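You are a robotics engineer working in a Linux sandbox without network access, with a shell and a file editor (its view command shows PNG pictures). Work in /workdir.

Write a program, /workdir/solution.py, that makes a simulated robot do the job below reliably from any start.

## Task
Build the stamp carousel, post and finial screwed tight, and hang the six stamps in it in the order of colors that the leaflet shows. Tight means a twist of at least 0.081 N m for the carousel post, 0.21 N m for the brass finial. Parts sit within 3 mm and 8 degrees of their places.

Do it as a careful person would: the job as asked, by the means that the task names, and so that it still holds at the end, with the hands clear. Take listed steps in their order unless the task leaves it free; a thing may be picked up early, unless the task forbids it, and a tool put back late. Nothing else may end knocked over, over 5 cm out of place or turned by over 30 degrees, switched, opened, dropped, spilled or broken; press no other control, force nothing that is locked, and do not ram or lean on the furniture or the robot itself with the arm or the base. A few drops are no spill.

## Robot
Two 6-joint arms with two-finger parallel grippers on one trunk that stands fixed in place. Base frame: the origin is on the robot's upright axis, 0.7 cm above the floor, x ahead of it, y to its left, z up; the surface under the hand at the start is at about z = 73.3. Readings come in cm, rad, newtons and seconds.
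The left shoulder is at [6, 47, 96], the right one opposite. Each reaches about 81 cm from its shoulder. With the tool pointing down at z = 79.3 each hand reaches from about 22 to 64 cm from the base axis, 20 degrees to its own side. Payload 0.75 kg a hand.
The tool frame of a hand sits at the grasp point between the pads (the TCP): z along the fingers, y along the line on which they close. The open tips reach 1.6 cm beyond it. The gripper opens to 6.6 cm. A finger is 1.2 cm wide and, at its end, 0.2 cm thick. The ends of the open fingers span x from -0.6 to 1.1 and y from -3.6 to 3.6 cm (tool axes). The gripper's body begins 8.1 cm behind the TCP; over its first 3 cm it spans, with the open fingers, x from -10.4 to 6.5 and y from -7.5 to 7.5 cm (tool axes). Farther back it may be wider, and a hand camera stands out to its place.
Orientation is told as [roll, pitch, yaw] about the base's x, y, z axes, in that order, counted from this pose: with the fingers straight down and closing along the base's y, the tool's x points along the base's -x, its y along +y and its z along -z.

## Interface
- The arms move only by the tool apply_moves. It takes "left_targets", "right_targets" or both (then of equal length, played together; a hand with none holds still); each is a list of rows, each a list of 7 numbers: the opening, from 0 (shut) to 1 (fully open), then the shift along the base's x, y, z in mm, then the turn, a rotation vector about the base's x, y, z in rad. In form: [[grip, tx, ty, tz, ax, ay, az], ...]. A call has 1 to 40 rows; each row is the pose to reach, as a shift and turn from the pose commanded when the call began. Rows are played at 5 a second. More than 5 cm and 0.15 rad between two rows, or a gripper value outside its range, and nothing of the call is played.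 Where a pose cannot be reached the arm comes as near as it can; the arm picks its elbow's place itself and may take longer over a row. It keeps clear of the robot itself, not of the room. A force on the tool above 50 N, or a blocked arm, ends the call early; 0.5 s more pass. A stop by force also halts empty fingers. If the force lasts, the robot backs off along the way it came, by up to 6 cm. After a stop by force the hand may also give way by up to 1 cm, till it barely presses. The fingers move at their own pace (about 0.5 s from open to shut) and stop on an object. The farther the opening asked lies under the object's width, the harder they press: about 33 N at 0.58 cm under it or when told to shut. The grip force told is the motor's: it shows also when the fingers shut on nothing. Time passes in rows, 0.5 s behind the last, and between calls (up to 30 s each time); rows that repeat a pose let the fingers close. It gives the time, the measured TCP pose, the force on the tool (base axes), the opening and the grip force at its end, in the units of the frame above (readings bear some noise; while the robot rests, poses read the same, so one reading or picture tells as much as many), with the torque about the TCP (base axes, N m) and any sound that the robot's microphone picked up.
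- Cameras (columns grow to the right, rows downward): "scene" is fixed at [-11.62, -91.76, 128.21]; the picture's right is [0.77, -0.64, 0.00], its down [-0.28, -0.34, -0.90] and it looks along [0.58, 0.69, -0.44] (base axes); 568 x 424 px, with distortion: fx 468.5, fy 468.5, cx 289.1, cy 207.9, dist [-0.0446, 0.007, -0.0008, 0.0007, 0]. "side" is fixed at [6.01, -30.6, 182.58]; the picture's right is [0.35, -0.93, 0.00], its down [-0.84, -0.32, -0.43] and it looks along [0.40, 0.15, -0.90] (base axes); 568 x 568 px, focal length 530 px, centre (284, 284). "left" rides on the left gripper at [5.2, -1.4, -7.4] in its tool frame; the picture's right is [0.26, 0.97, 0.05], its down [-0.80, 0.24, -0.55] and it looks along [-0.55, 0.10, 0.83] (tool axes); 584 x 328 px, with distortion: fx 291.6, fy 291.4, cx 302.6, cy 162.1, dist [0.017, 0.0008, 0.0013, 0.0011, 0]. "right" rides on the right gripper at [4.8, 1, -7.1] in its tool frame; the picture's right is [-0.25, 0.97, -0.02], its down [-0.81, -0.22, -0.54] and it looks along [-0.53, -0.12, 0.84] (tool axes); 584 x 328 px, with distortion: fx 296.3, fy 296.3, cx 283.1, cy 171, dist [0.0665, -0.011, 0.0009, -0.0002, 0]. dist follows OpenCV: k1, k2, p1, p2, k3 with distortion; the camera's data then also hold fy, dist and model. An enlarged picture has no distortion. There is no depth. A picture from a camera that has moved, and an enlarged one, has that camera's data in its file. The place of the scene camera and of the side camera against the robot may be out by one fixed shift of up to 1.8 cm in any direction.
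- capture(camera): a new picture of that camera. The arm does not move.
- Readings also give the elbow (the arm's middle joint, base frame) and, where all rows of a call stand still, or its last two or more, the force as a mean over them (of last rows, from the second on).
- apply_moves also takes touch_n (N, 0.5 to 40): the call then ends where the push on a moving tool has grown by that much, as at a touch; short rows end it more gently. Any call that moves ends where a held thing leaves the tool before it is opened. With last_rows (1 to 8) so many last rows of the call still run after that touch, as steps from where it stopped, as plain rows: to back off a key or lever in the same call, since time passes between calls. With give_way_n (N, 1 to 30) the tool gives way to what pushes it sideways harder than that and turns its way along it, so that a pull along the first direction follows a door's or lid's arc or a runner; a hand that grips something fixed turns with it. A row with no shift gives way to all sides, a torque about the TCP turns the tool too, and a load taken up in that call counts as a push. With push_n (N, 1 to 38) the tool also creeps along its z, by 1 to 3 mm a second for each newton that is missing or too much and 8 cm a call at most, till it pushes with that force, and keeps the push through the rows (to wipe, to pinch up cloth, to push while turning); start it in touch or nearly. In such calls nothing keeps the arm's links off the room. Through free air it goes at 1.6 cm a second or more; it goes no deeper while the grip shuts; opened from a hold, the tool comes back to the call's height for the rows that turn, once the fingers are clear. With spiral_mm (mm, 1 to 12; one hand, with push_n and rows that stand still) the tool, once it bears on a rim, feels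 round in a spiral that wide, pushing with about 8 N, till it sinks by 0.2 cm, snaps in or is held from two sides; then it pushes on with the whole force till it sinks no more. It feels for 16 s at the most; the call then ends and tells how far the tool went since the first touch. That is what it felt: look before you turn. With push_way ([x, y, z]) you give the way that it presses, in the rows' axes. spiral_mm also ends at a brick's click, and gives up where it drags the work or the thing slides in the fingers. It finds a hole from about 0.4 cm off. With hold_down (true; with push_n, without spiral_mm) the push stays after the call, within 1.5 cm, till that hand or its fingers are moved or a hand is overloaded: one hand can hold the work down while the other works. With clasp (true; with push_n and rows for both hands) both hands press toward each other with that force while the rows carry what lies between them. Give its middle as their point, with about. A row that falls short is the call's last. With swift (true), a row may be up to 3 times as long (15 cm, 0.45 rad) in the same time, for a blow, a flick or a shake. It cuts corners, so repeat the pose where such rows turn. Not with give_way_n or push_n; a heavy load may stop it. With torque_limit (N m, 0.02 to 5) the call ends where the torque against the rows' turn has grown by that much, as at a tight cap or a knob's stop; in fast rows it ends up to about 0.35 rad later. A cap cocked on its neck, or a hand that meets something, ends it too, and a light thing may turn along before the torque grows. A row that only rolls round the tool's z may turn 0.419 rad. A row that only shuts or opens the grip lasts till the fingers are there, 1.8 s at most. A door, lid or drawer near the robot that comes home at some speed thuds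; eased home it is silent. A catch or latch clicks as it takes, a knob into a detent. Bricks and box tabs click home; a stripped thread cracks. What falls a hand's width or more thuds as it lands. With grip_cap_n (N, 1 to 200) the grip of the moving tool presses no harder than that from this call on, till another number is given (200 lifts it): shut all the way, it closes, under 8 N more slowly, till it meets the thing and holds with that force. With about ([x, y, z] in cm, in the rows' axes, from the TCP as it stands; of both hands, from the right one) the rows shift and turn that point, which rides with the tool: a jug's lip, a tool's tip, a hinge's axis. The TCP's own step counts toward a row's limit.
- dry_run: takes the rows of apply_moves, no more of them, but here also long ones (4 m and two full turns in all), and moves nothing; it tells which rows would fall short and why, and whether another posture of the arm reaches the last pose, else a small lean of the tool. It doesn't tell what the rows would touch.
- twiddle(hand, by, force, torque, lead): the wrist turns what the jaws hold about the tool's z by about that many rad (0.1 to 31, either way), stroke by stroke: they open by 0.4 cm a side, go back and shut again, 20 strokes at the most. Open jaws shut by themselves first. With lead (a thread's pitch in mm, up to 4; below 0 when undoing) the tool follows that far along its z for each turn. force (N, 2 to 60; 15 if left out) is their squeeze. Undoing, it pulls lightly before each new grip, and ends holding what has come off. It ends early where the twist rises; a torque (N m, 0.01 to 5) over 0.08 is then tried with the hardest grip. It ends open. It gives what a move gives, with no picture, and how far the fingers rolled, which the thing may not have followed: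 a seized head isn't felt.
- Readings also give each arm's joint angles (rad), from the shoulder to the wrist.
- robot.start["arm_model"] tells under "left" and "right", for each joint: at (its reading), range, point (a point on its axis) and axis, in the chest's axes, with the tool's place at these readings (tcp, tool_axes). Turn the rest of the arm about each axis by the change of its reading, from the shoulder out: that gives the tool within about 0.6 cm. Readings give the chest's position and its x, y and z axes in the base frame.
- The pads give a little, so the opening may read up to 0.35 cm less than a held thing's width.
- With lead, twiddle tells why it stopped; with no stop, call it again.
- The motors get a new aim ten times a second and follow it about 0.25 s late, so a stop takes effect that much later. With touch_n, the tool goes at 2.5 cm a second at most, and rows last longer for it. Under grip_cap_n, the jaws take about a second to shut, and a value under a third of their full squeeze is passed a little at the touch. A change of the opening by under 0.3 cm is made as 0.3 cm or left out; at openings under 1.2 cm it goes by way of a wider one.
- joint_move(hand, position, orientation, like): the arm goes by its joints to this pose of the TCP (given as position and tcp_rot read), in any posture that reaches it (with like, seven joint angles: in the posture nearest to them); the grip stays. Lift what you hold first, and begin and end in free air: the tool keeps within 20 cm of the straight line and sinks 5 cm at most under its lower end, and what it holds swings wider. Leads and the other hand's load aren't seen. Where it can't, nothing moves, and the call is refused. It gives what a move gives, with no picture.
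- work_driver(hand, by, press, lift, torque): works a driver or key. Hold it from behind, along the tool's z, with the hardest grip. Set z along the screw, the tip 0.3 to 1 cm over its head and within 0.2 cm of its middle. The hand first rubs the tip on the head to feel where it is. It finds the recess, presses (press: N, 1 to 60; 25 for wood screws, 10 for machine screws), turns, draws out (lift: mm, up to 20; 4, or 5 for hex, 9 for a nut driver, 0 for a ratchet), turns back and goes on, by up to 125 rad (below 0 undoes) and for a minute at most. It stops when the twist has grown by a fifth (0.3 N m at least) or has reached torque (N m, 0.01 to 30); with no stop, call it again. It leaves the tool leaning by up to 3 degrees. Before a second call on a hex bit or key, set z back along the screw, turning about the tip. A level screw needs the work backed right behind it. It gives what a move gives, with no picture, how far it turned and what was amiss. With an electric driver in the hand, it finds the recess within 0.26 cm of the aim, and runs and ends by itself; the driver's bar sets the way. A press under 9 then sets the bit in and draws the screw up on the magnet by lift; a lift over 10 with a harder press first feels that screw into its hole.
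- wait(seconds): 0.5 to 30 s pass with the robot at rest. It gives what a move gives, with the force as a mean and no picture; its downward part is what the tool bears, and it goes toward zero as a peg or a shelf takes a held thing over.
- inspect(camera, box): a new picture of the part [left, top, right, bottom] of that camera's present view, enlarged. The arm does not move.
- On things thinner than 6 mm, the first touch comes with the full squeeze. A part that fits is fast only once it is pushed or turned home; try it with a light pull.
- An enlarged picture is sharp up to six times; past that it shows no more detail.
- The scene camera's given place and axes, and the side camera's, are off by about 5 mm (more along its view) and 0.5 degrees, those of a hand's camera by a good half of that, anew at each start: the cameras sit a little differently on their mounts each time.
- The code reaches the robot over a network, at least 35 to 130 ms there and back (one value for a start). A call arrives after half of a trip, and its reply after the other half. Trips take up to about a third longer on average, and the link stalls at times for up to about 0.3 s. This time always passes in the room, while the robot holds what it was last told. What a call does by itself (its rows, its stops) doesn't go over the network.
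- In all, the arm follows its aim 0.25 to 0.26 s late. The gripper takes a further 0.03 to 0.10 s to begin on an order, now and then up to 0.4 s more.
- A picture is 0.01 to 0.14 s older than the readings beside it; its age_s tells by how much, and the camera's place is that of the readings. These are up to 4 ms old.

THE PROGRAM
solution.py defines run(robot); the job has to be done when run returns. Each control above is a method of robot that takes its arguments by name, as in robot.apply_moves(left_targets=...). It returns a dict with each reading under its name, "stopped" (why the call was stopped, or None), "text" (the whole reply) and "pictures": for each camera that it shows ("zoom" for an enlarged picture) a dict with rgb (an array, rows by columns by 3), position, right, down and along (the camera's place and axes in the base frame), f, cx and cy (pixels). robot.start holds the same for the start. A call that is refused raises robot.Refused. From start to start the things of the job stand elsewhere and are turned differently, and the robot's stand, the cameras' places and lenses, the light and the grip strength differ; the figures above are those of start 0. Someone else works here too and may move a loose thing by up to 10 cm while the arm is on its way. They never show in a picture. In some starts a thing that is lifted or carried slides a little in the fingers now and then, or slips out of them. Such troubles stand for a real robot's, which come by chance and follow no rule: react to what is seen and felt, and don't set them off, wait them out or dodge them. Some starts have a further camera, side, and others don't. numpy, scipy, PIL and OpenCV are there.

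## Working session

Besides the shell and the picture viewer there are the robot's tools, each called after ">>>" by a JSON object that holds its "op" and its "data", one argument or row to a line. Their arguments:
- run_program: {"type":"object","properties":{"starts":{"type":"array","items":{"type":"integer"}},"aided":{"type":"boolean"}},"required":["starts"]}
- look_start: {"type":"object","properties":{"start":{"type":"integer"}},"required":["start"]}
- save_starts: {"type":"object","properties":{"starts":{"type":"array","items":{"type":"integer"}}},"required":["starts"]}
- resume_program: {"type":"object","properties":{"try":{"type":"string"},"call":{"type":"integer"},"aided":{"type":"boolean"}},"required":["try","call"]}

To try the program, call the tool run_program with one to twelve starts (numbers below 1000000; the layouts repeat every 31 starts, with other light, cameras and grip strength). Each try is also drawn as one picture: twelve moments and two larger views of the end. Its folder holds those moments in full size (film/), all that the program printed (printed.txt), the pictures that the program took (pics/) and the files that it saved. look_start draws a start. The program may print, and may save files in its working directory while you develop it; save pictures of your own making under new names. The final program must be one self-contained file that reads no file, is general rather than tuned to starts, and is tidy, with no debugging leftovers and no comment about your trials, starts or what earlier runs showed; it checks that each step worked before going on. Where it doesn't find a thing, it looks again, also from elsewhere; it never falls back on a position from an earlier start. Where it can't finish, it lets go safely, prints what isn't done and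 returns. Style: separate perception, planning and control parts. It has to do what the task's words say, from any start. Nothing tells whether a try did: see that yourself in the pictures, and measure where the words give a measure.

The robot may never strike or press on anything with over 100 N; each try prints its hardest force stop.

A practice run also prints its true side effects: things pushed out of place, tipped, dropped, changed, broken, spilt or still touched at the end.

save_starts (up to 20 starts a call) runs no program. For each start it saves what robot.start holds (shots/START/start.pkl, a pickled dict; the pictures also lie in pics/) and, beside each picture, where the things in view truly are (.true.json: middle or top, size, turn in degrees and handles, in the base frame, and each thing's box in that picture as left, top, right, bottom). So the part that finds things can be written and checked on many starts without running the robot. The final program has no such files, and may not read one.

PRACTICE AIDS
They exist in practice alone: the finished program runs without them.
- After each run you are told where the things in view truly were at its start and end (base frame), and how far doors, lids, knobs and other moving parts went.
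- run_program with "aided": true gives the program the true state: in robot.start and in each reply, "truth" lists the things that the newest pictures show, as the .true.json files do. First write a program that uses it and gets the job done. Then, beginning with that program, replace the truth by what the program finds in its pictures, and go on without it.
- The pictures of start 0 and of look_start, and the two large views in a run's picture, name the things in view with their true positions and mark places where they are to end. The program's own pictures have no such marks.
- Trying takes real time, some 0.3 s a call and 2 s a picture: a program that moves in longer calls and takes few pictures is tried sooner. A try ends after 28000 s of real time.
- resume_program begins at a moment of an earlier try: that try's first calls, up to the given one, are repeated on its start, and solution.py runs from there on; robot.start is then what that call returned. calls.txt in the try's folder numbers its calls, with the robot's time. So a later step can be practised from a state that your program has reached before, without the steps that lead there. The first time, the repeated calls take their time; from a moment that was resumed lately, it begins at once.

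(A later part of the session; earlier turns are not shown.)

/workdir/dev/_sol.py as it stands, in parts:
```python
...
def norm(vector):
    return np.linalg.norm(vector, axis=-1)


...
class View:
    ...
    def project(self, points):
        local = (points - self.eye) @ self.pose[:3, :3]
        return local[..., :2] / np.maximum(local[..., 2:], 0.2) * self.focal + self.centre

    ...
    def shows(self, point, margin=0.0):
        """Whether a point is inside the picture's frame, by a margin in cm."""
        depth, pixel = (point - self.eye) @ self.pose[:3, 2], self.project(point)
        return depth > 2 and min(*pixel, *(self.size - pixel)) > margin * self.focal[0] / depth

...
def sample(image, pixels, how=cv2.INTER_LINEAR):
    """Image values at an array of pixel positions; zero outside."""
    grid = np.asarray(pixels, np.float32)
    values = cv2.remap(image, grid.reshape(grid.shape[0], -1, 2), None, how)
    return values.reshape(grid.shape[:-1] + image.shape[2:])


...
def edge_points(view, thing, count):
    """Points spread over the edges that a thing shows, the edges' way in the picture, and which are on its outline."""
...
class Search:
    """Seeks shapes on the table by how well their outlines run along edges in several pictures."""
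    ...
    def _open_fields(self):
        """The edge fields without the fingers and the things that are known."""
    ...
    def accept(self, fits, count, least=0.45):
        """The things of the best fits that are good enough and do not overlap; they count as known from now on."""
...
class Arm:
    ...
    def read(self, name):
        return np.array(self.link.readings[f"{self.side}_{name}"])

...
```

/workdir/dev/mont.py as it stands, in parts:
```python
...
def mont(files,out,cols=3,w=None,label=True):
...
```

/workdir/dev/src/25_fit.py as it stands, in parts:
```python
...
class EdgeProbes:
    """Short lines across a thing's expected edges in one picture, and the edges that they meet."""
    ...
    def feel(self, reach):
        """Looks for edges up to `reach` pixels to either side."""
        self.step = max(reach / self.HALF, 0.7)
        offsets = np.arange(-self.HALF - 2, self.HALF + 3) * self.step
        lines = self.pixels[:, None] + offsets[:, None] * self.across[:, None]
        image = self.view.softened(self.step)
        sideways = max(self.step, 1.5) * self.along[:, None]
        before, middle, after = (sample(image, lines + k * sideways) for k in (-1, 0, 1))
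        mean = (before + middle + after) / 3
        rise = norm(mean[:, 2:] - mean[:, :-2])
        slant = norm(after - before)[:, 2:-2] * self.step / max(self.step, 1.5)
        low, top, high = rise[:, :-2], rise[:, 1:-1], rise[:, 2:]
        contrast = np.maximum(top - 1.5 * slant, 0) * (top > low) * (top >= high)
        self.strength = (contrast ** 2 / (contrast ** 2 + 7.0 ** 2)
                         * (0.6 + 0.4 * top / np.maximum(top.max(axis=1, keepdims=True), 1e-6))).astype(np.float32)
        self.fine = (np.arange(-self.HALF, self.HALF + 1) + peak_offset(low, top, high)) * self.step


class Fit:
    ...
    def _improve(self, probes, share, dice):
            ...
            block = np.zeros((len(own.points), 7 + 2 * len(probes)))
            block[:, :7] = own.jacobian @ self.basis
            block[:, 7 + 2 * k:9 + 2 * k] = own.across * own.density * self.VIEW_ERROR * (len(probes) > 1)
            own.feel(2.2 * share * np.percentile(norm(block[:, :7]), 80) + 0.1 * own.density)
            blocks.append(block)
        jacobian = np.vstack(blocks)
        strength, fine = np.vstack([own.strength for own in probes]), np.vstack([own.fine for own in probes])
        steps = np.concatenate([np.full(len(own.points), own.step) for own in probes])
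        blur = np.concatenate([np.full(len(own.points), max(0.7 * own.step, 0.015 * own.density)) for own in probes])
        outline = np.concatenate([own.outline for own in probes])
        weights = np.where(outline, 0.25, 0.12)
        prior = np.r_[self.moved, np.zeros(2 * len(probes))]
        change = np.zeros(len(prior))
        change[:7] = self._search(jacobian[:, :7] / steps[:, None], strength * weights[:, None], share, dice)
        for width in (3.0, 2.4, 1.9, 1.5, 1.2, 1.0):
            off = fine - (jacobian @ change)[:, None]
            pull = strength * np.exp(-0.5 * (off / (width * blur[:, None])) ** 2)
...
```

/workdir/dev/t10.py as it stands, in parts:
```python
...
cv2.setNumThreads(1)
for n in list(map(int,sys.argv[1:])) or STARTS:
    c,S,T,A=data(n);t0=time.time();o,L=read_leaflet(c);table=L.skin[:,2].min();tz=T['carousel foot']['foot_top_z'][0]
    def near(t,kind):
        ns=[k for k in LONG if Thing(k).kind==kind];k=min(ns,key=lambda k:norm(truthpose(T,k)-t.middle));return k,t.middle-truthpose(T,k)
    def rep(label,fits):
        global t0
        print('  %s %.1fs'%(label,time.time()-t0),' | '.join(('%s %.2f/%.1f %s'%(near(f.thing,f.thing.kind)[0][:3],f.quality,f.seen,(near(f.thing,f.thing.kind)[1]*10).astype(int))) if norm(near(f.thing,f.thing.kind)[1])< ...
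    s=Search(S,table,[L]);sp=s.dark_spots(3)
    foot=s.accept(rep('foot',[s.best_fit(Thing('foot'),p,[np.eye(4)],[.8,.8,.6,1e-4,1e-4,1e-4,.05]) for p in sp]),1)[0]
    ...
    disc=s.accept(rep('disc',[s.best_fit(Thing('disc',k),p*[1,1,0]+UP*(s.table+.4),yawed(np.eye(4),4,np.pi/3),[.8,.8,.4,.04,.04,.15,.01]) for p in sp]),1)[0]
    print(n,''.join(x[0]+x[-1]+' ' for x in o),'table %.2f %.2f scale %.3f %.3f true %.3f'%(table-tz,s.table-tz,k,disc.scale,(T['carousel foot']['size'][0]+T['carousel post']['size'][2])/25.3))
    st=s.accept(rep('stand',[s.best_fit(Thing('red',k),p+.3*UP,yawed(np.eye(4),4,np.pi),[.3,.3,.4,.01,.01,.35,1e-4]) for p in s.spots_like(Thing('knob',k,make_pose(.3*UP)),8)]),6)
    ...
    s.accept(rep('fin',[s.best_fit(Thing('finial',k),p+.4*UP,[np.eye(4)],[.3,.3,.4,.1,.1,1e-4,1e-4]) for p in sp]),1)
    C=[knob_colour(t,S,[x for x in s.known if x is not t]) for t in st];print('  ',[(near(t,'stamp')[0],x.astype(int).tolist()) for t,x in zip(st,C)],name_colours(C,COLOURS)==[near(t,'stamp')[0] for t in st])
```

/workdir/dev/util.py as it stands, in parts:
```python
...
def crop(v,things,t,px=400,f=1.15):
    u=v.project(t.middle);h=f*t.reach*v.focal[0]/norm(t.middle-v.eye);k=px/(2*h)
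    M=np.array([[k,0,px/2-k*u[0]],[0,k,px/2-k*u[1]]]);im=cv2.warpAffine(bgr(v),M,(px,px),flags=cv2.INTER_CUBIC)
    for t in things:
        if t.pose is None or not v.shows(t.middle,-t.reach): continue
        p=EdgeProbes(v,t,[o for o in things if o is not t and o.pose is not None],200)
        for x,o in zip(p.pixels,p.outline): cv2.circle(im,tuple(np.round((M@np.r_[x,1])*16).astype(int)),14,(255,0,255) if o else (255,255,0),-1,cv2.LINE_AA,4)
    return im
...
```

```bash
cd /workdir/dev; python3 - <<'E'
p='t10.py';s=open(p).read()
s=s.replace("    def rep(label,fits):\n","""    def fs(t):
        m=w=0
        for v,f in zip(S,s._open_fields()):
            if v.shows(t.middle,-3) and norm(t.middle-v.eye)<62:
                P,al,ou=edge_points(v,t,80);x,y=al[ou].T;val=sample(f,v.project(P[ou]));m+=np.mean((x*x-y*y)*val[:,0]+2*x*y*val[:,1]);w+=val[:,2].mean()
        return m/(w+.5)
    def rep(label,fits):
""")
a=s.index("        print('  %s %.1fs'");b=s.index("    s=Search(S,table")
s=s[:a]+"""        for f in fits: R.setdefault((label,norm(near(f.thing,f.thing.kind)[1])<1.2),[]).append((round(f.evidence,2),round(float(fs(f.thing)),2),n))
        return [f for f in fits if norm(near(f.thing,f.thing.kind)[1])<1.2]
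"""+s[b:]
s=s.replace("for n in list(","R={}\nSearch.accept.__defaults__=(0,)\nfor n in list(").replace("print('  ',[(near(t,'stamp')[0],x.astype(int).tolist()) for t,x in zip(st,C)],","print('  ',len(s.known),(near(foot,'foot')[1]*10).round(),")
s+="""
for k,v in sorted(R.items()):
    print(k,len(v));[print('   ',' '.join('%.2f/%.2f(%d)'%x for x in sorted(v,key=lambda x:x[j],reverse=not k[1])[:7])) for j in (0,1)]
"""
open(p,'w').write(s)
E
python3 t10.py
```

```text
0 gn yw rd bk we be  table -0.22 -0.19 scale 0.995 0.998 true 1.000
   11 [-3. -2. -2.] True
2 gn yw rd bk we be  table 0.40 0.27 scale 0.955 0.958 true 0.960
   11 [ 1. -4.  3.] True
5 gn yw rd bk we be  table 0.43 0.35 scale 1.032 1.039 true 1.032
   11 [-4.  3.  2.] True
9 gn yw we bk rd be  table 0.27 0.32 scale 1.066 1.073 true 1.071
   11 [1. 4. 3.] True
11 gn yw rd bk we be  table 0.09 0.27 scale 0.933 0.943 true 0.937
   11 [-5.  0.  2.] True
13 gn yw rd bk we be  table 0.02 0.18 scale 0.947 0.952 true 0.953
   11 [-4. -1.  1.] True
14 gn yw rd bk we be  table 0.12 0.10 scale 1.054 1.054 true 1.055
   11 [-1. -1.  0.] True
18 gn yw we bk rd be  table 0.74 0.36 scale 0.954 0.962 true 0.953
   11 [-7.  1.  3.] True
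21 gn yw rd bk we be  table 0.12 0.16 scale 0.986 0.990 true 0.992
   11 [-5. -1.  1.] True
23 gn yw rd bk we be  table 0.54 0.40 scale 0.998 1.000 true 1.000
   9 [ 5. -5.  3.] True
26 gn yw rd bk we be  table 0.32 0.33 scale 0.970 0.973 true 0.976
   11 [-6. -5.  3.] True
29 gn yw we bk rd be  table -0.28 -0.18 scale 0.918 0.927 true 0.921
   11 [-0.  1. -2.] True
('disc', np.False_) 24
    0.49/0.17(18) 0.47/0.17(14) 0.46/0.14(23) 0.45/0.15(13) 0.44/0.11(11) 0.44/0.10(26) 0.40/0.20(5)
    0.40/0.25(9) 0.40/0.20(5) 0.47/0.17(14) 0.49/0.17(18) 0.45/0.15(13) 0.46/0.14(23) 0.39/0.12(0)
('disc', np.True_) 12
    0.62/0.62(21) 0.64/0.57(26) 0.66/0.62(29) 0.67/0.69(13) 0.67/0.63(14) 0.69/0.67(2) 0.71/0.66(9)
    0.64/0.57(26) 0.62/0.62(21) 0.66/0.62(29) 0.67/0.63(14) 0.72/0.64(18) 0.73/0.64(23) 0.71/0.66(9)
('fin', np.False_) 48
    0.54/0.02(21) 0.52/0.30(29) 0.51/0.02(11) 0.49/0.04(21) 0.48/0.10(0) 0.43/0.06(5) 0.36/0.02(0)
    0.24/0.42(26) 0.21/0.37(2) 0.16/0.36(2) 0.25/0.35(23) 0.16/0.34(0) 0.18/0.34(23) 0.25/0.33(11)
('fin', np.True_) 12
    0.48/0.68(14) 0.56/0.59(0) 0.61/0.60(29) 0.67/0.70(26) 0.70/0.74(2) 0.72/0.67(13) 0.73/0.72(21)
    0.56/0.59(0) 0.61/0.60(29) 0.72/0.67(13) 0.48/0.68(14) 0.67/0.70(26) 0.73/0.72(21) 0.70/0.74(2)
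('foot', np.False_) 24
    0.55/0.57(0) 0.55/0.51(11) 0.53/0.53(23) 0.51/0.54(18) 0.49/0.51(5) 0.48/0.52(2) 0.48/0.54(13)
    0.55/0.57(0) 0.41/0.55(9) 0.48/0.54(13) 0.46/0.54(14) 0.51/0.54(18) 0.53/0.53(23) 0.48/0.53(26)
('foot', np.True_) 12
    0.76/0.76(9) 0.76/0.76(21) 0.76/0.75(29) 0.77/0.77(14) 0.79/0.76(5) 0.79/0.77(13) 0.79/0.77(18)
    0.76/0.75(29) 0.79/0.76(5) 0.76/0.76(9) 0.76/0.76(21) 0.79/0.76(23) 0.79/0.77(13) 0.77/0.77(14)
('lie', np.False_) 26
    0.23/0.22(21) 0.22/0.19(5) 0.21/0.33(11) 0.21/0.18(23) 0.21/0.32(23) 0.20/0.02(11) 0.19/0.24(0)
    0.21/0.33(11) 0.21/0.32(23) 0.19/0.24(0) 0.23/0.22(21) 0.22/0.19(5) 0.16/0.18(21) 0.21/0.18(23)
('lie', np.True_) 9
    0.42/0.50(5) 0.47/0.48(21) 0.47/0.57(21) 0.52/0.53(0) 0.52/0.54(2) 0.52/0.54(5) 0.55/0.55(9)
    0.47/0.48(21) 0.42/0.50(5) 0.52/0.53(0) 0.58/0.53(11) 0.52/0.54(2) 0.52/0.54(5) 0.55/0.55(9)
('post', np.False_) 24
    0.36/0.39(23) 0.32/0.35(18) 0.30/0.36(23) 0.28/0.22(5) 0.28/0.32(18) 0.25/0.27(2) 0.24/0.21(11)
    0.36/0.39(23) 0.30/0.36(23) 0.32/0.35(18) 0.28/0.32(18) 0.24/0.32(29) 0.24/0.28(21) 0.25/0.27(2)
('post', np.True_) 12
    0.42/0.37(14) 0.48/0.44(26) 0.50/0.41(13) 0.53/0.45(2) 0.53/0.46(9) 0.55/0.49(11) 0.56/0.53(0)
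    0.42/0.37(14) 0.50/0.41(13) 0.48/0.44(26) 0.53/0.45(2) 0.53/0.46(9) 0.58/0.46(18) 0.56/0.47(21)
('stand', np.False_) 35
    0.51/0.47(23) 0.45/0.50(23) 0.33/0.25(0) 0.27/0.32(0) 0.27/0.21(23) 0.26/0.21(21) 0.24/0.13(5)
    0.45/0.50(23) 0.51/0.47(23) 0.27/0.32(0) 0.22/0.30(13) 0.21/0.27(21) 0.33/0.25(0) 0.20/0.25(26)
('stand', np.True_) 61
    0.33/0.40(26) 0.36/0.44(21) 0.37/0.42(14) 0.37/0.30(29) 0.38/0.41(5) 0.39/0.48(21) 0.39/0.40(29)
    0.37/0.30(29) 0.43/0.39(2) 0.33/0.40(26) 0.39/0.40(29) 0.49/0.40(29) 0.38/0.41(5) 0.37/0.42(14)
```

```bash
cd /workdir/dev; sed -i 's|self.step = max(reach / self.HALF, 0.7)|self.step = max(reach / self.HALF, 1.3)|; s|max(0.7 \* own.step, 0.015 \* own.density)|max(0.5 * own.step, 0.015 * own.density)|' src/25_fit.py; python3 - <<'E'
p='t10.py';s=open(p).read()
s=s.replace("<1.2","<1.7").replace("    C=[knob","""    if n in (26,29,14,23):
        for t in [st[-1],[x for x in s.known if x.kind=='post'][0]]:
            vs=sorted(S,key=lambda v:-EdgeProbes(v,t,[],40).share*v.shows(t.middle))[:4];IM.extend(crop(v,[t],t,200) for v in vs)
    C=[knob""").replace("R={}","R={};IM=[]").replace("    print(n,''","    0 and print(n,''").replace("print('  ',len(s.known)","0 and print('  ',len(s.known)").replace("for j in (0,1)","for j in (0,)")
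s+="mont(IM,'../view/a.png',8)\n"
open(p,'w').write(s)
E
python3 t10.py
```

```text
('disc', np.False_) 24
    0.59/0.08(23) 0.59/0.02(26) 0.54/0.11(13) 0.53/0.13(5) 0.50/0.03(2) 0.50/0.09(11) 0.50/0.14(21)
('disc', np.True_) 12
    0.63/0.57(26) 0.64/0.62(21) 0.67/0.62(29) 0.69/0.64(18) 0.70/0.69(13) 0.72/0.67(2) 0.72/0.63(14)
('fin', np.False_) 48
    0.55/0.02(11) 0.52/0.09(0) 0.50/0.02(21) 0.49/0.05(0) 0.49/0.03(5) 0.48/0.04(21) 0.44/0.20(9)
('fin', np.True_) 12
    0.40/0.59(0) 0.54/0.69(14) 0.55/0.70(26) 0.55/0.61(29) 0.67/0.67(13) 0.69/0.75(11) 0.70/0.74(2)
('foot', np.False_) 24
    0.55/0.57(0) 0.55/0.51(11) 0.55/0.54(23) 0.51/0.53(26) 0.50/0.52(2) 0.50/0.54(14) 0.50/0.55(18)
('foot', np.True_) 12
    0.75/0.76(9) 0.76/0.75(29) 0.77/0.76(21) 0.78/0.77(14) 0.79/0.78(0) 0.79/0.76(5) 0.79/0.77(13)
('lie', np.False_) 20
    0.28/0.24(21) 0.26/0.19(5) 0.24/0.32(11) 0.23/0.02(11) 0.21/0.26(0) 0.20/0.08(2) 0.20/0.24(9)
('lie', np.True_) 10
    0.17/0.15(21) 0.42/0.49(5) 0.48/0.56(21) 0.52/0.52(0) 0.53/0.49(21) 0.54/0.54(2) 0.54/0.54(5)
('post', np.False_) 24
    0.37/0.39(23) 0.33/0.35(18) 0.30/0.36(23) 0.29/0.27(21) 0.28/0.31(18) 0.27/0.27(2) 0.26/0.31(29)
('post', np.True_) 12
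    0.43/0.37(14) 0.48/0.41(13) 0.48/0.44(26) 0.51/0.45(2) 0.52/0.49(11) 0.54/0.53(0) 0.54/0.47(9)
('stand', np.False_) 33
    0.35/0.35(0) 0.32/0.24(0) 0.30/0.21(21) 0.29/0.21(0) 0.29/0.24(14) 0.29/0.27(21) 0.27/0.13(5)
('stand', np.True_) 63
    0.35/0.41(26) 0.37/0.43(5) 0.37/0.50(21) 0.38/0.39(29) 0.39/0.42(14) 0.41/0.40(2) 0.42/0.45(0)
```

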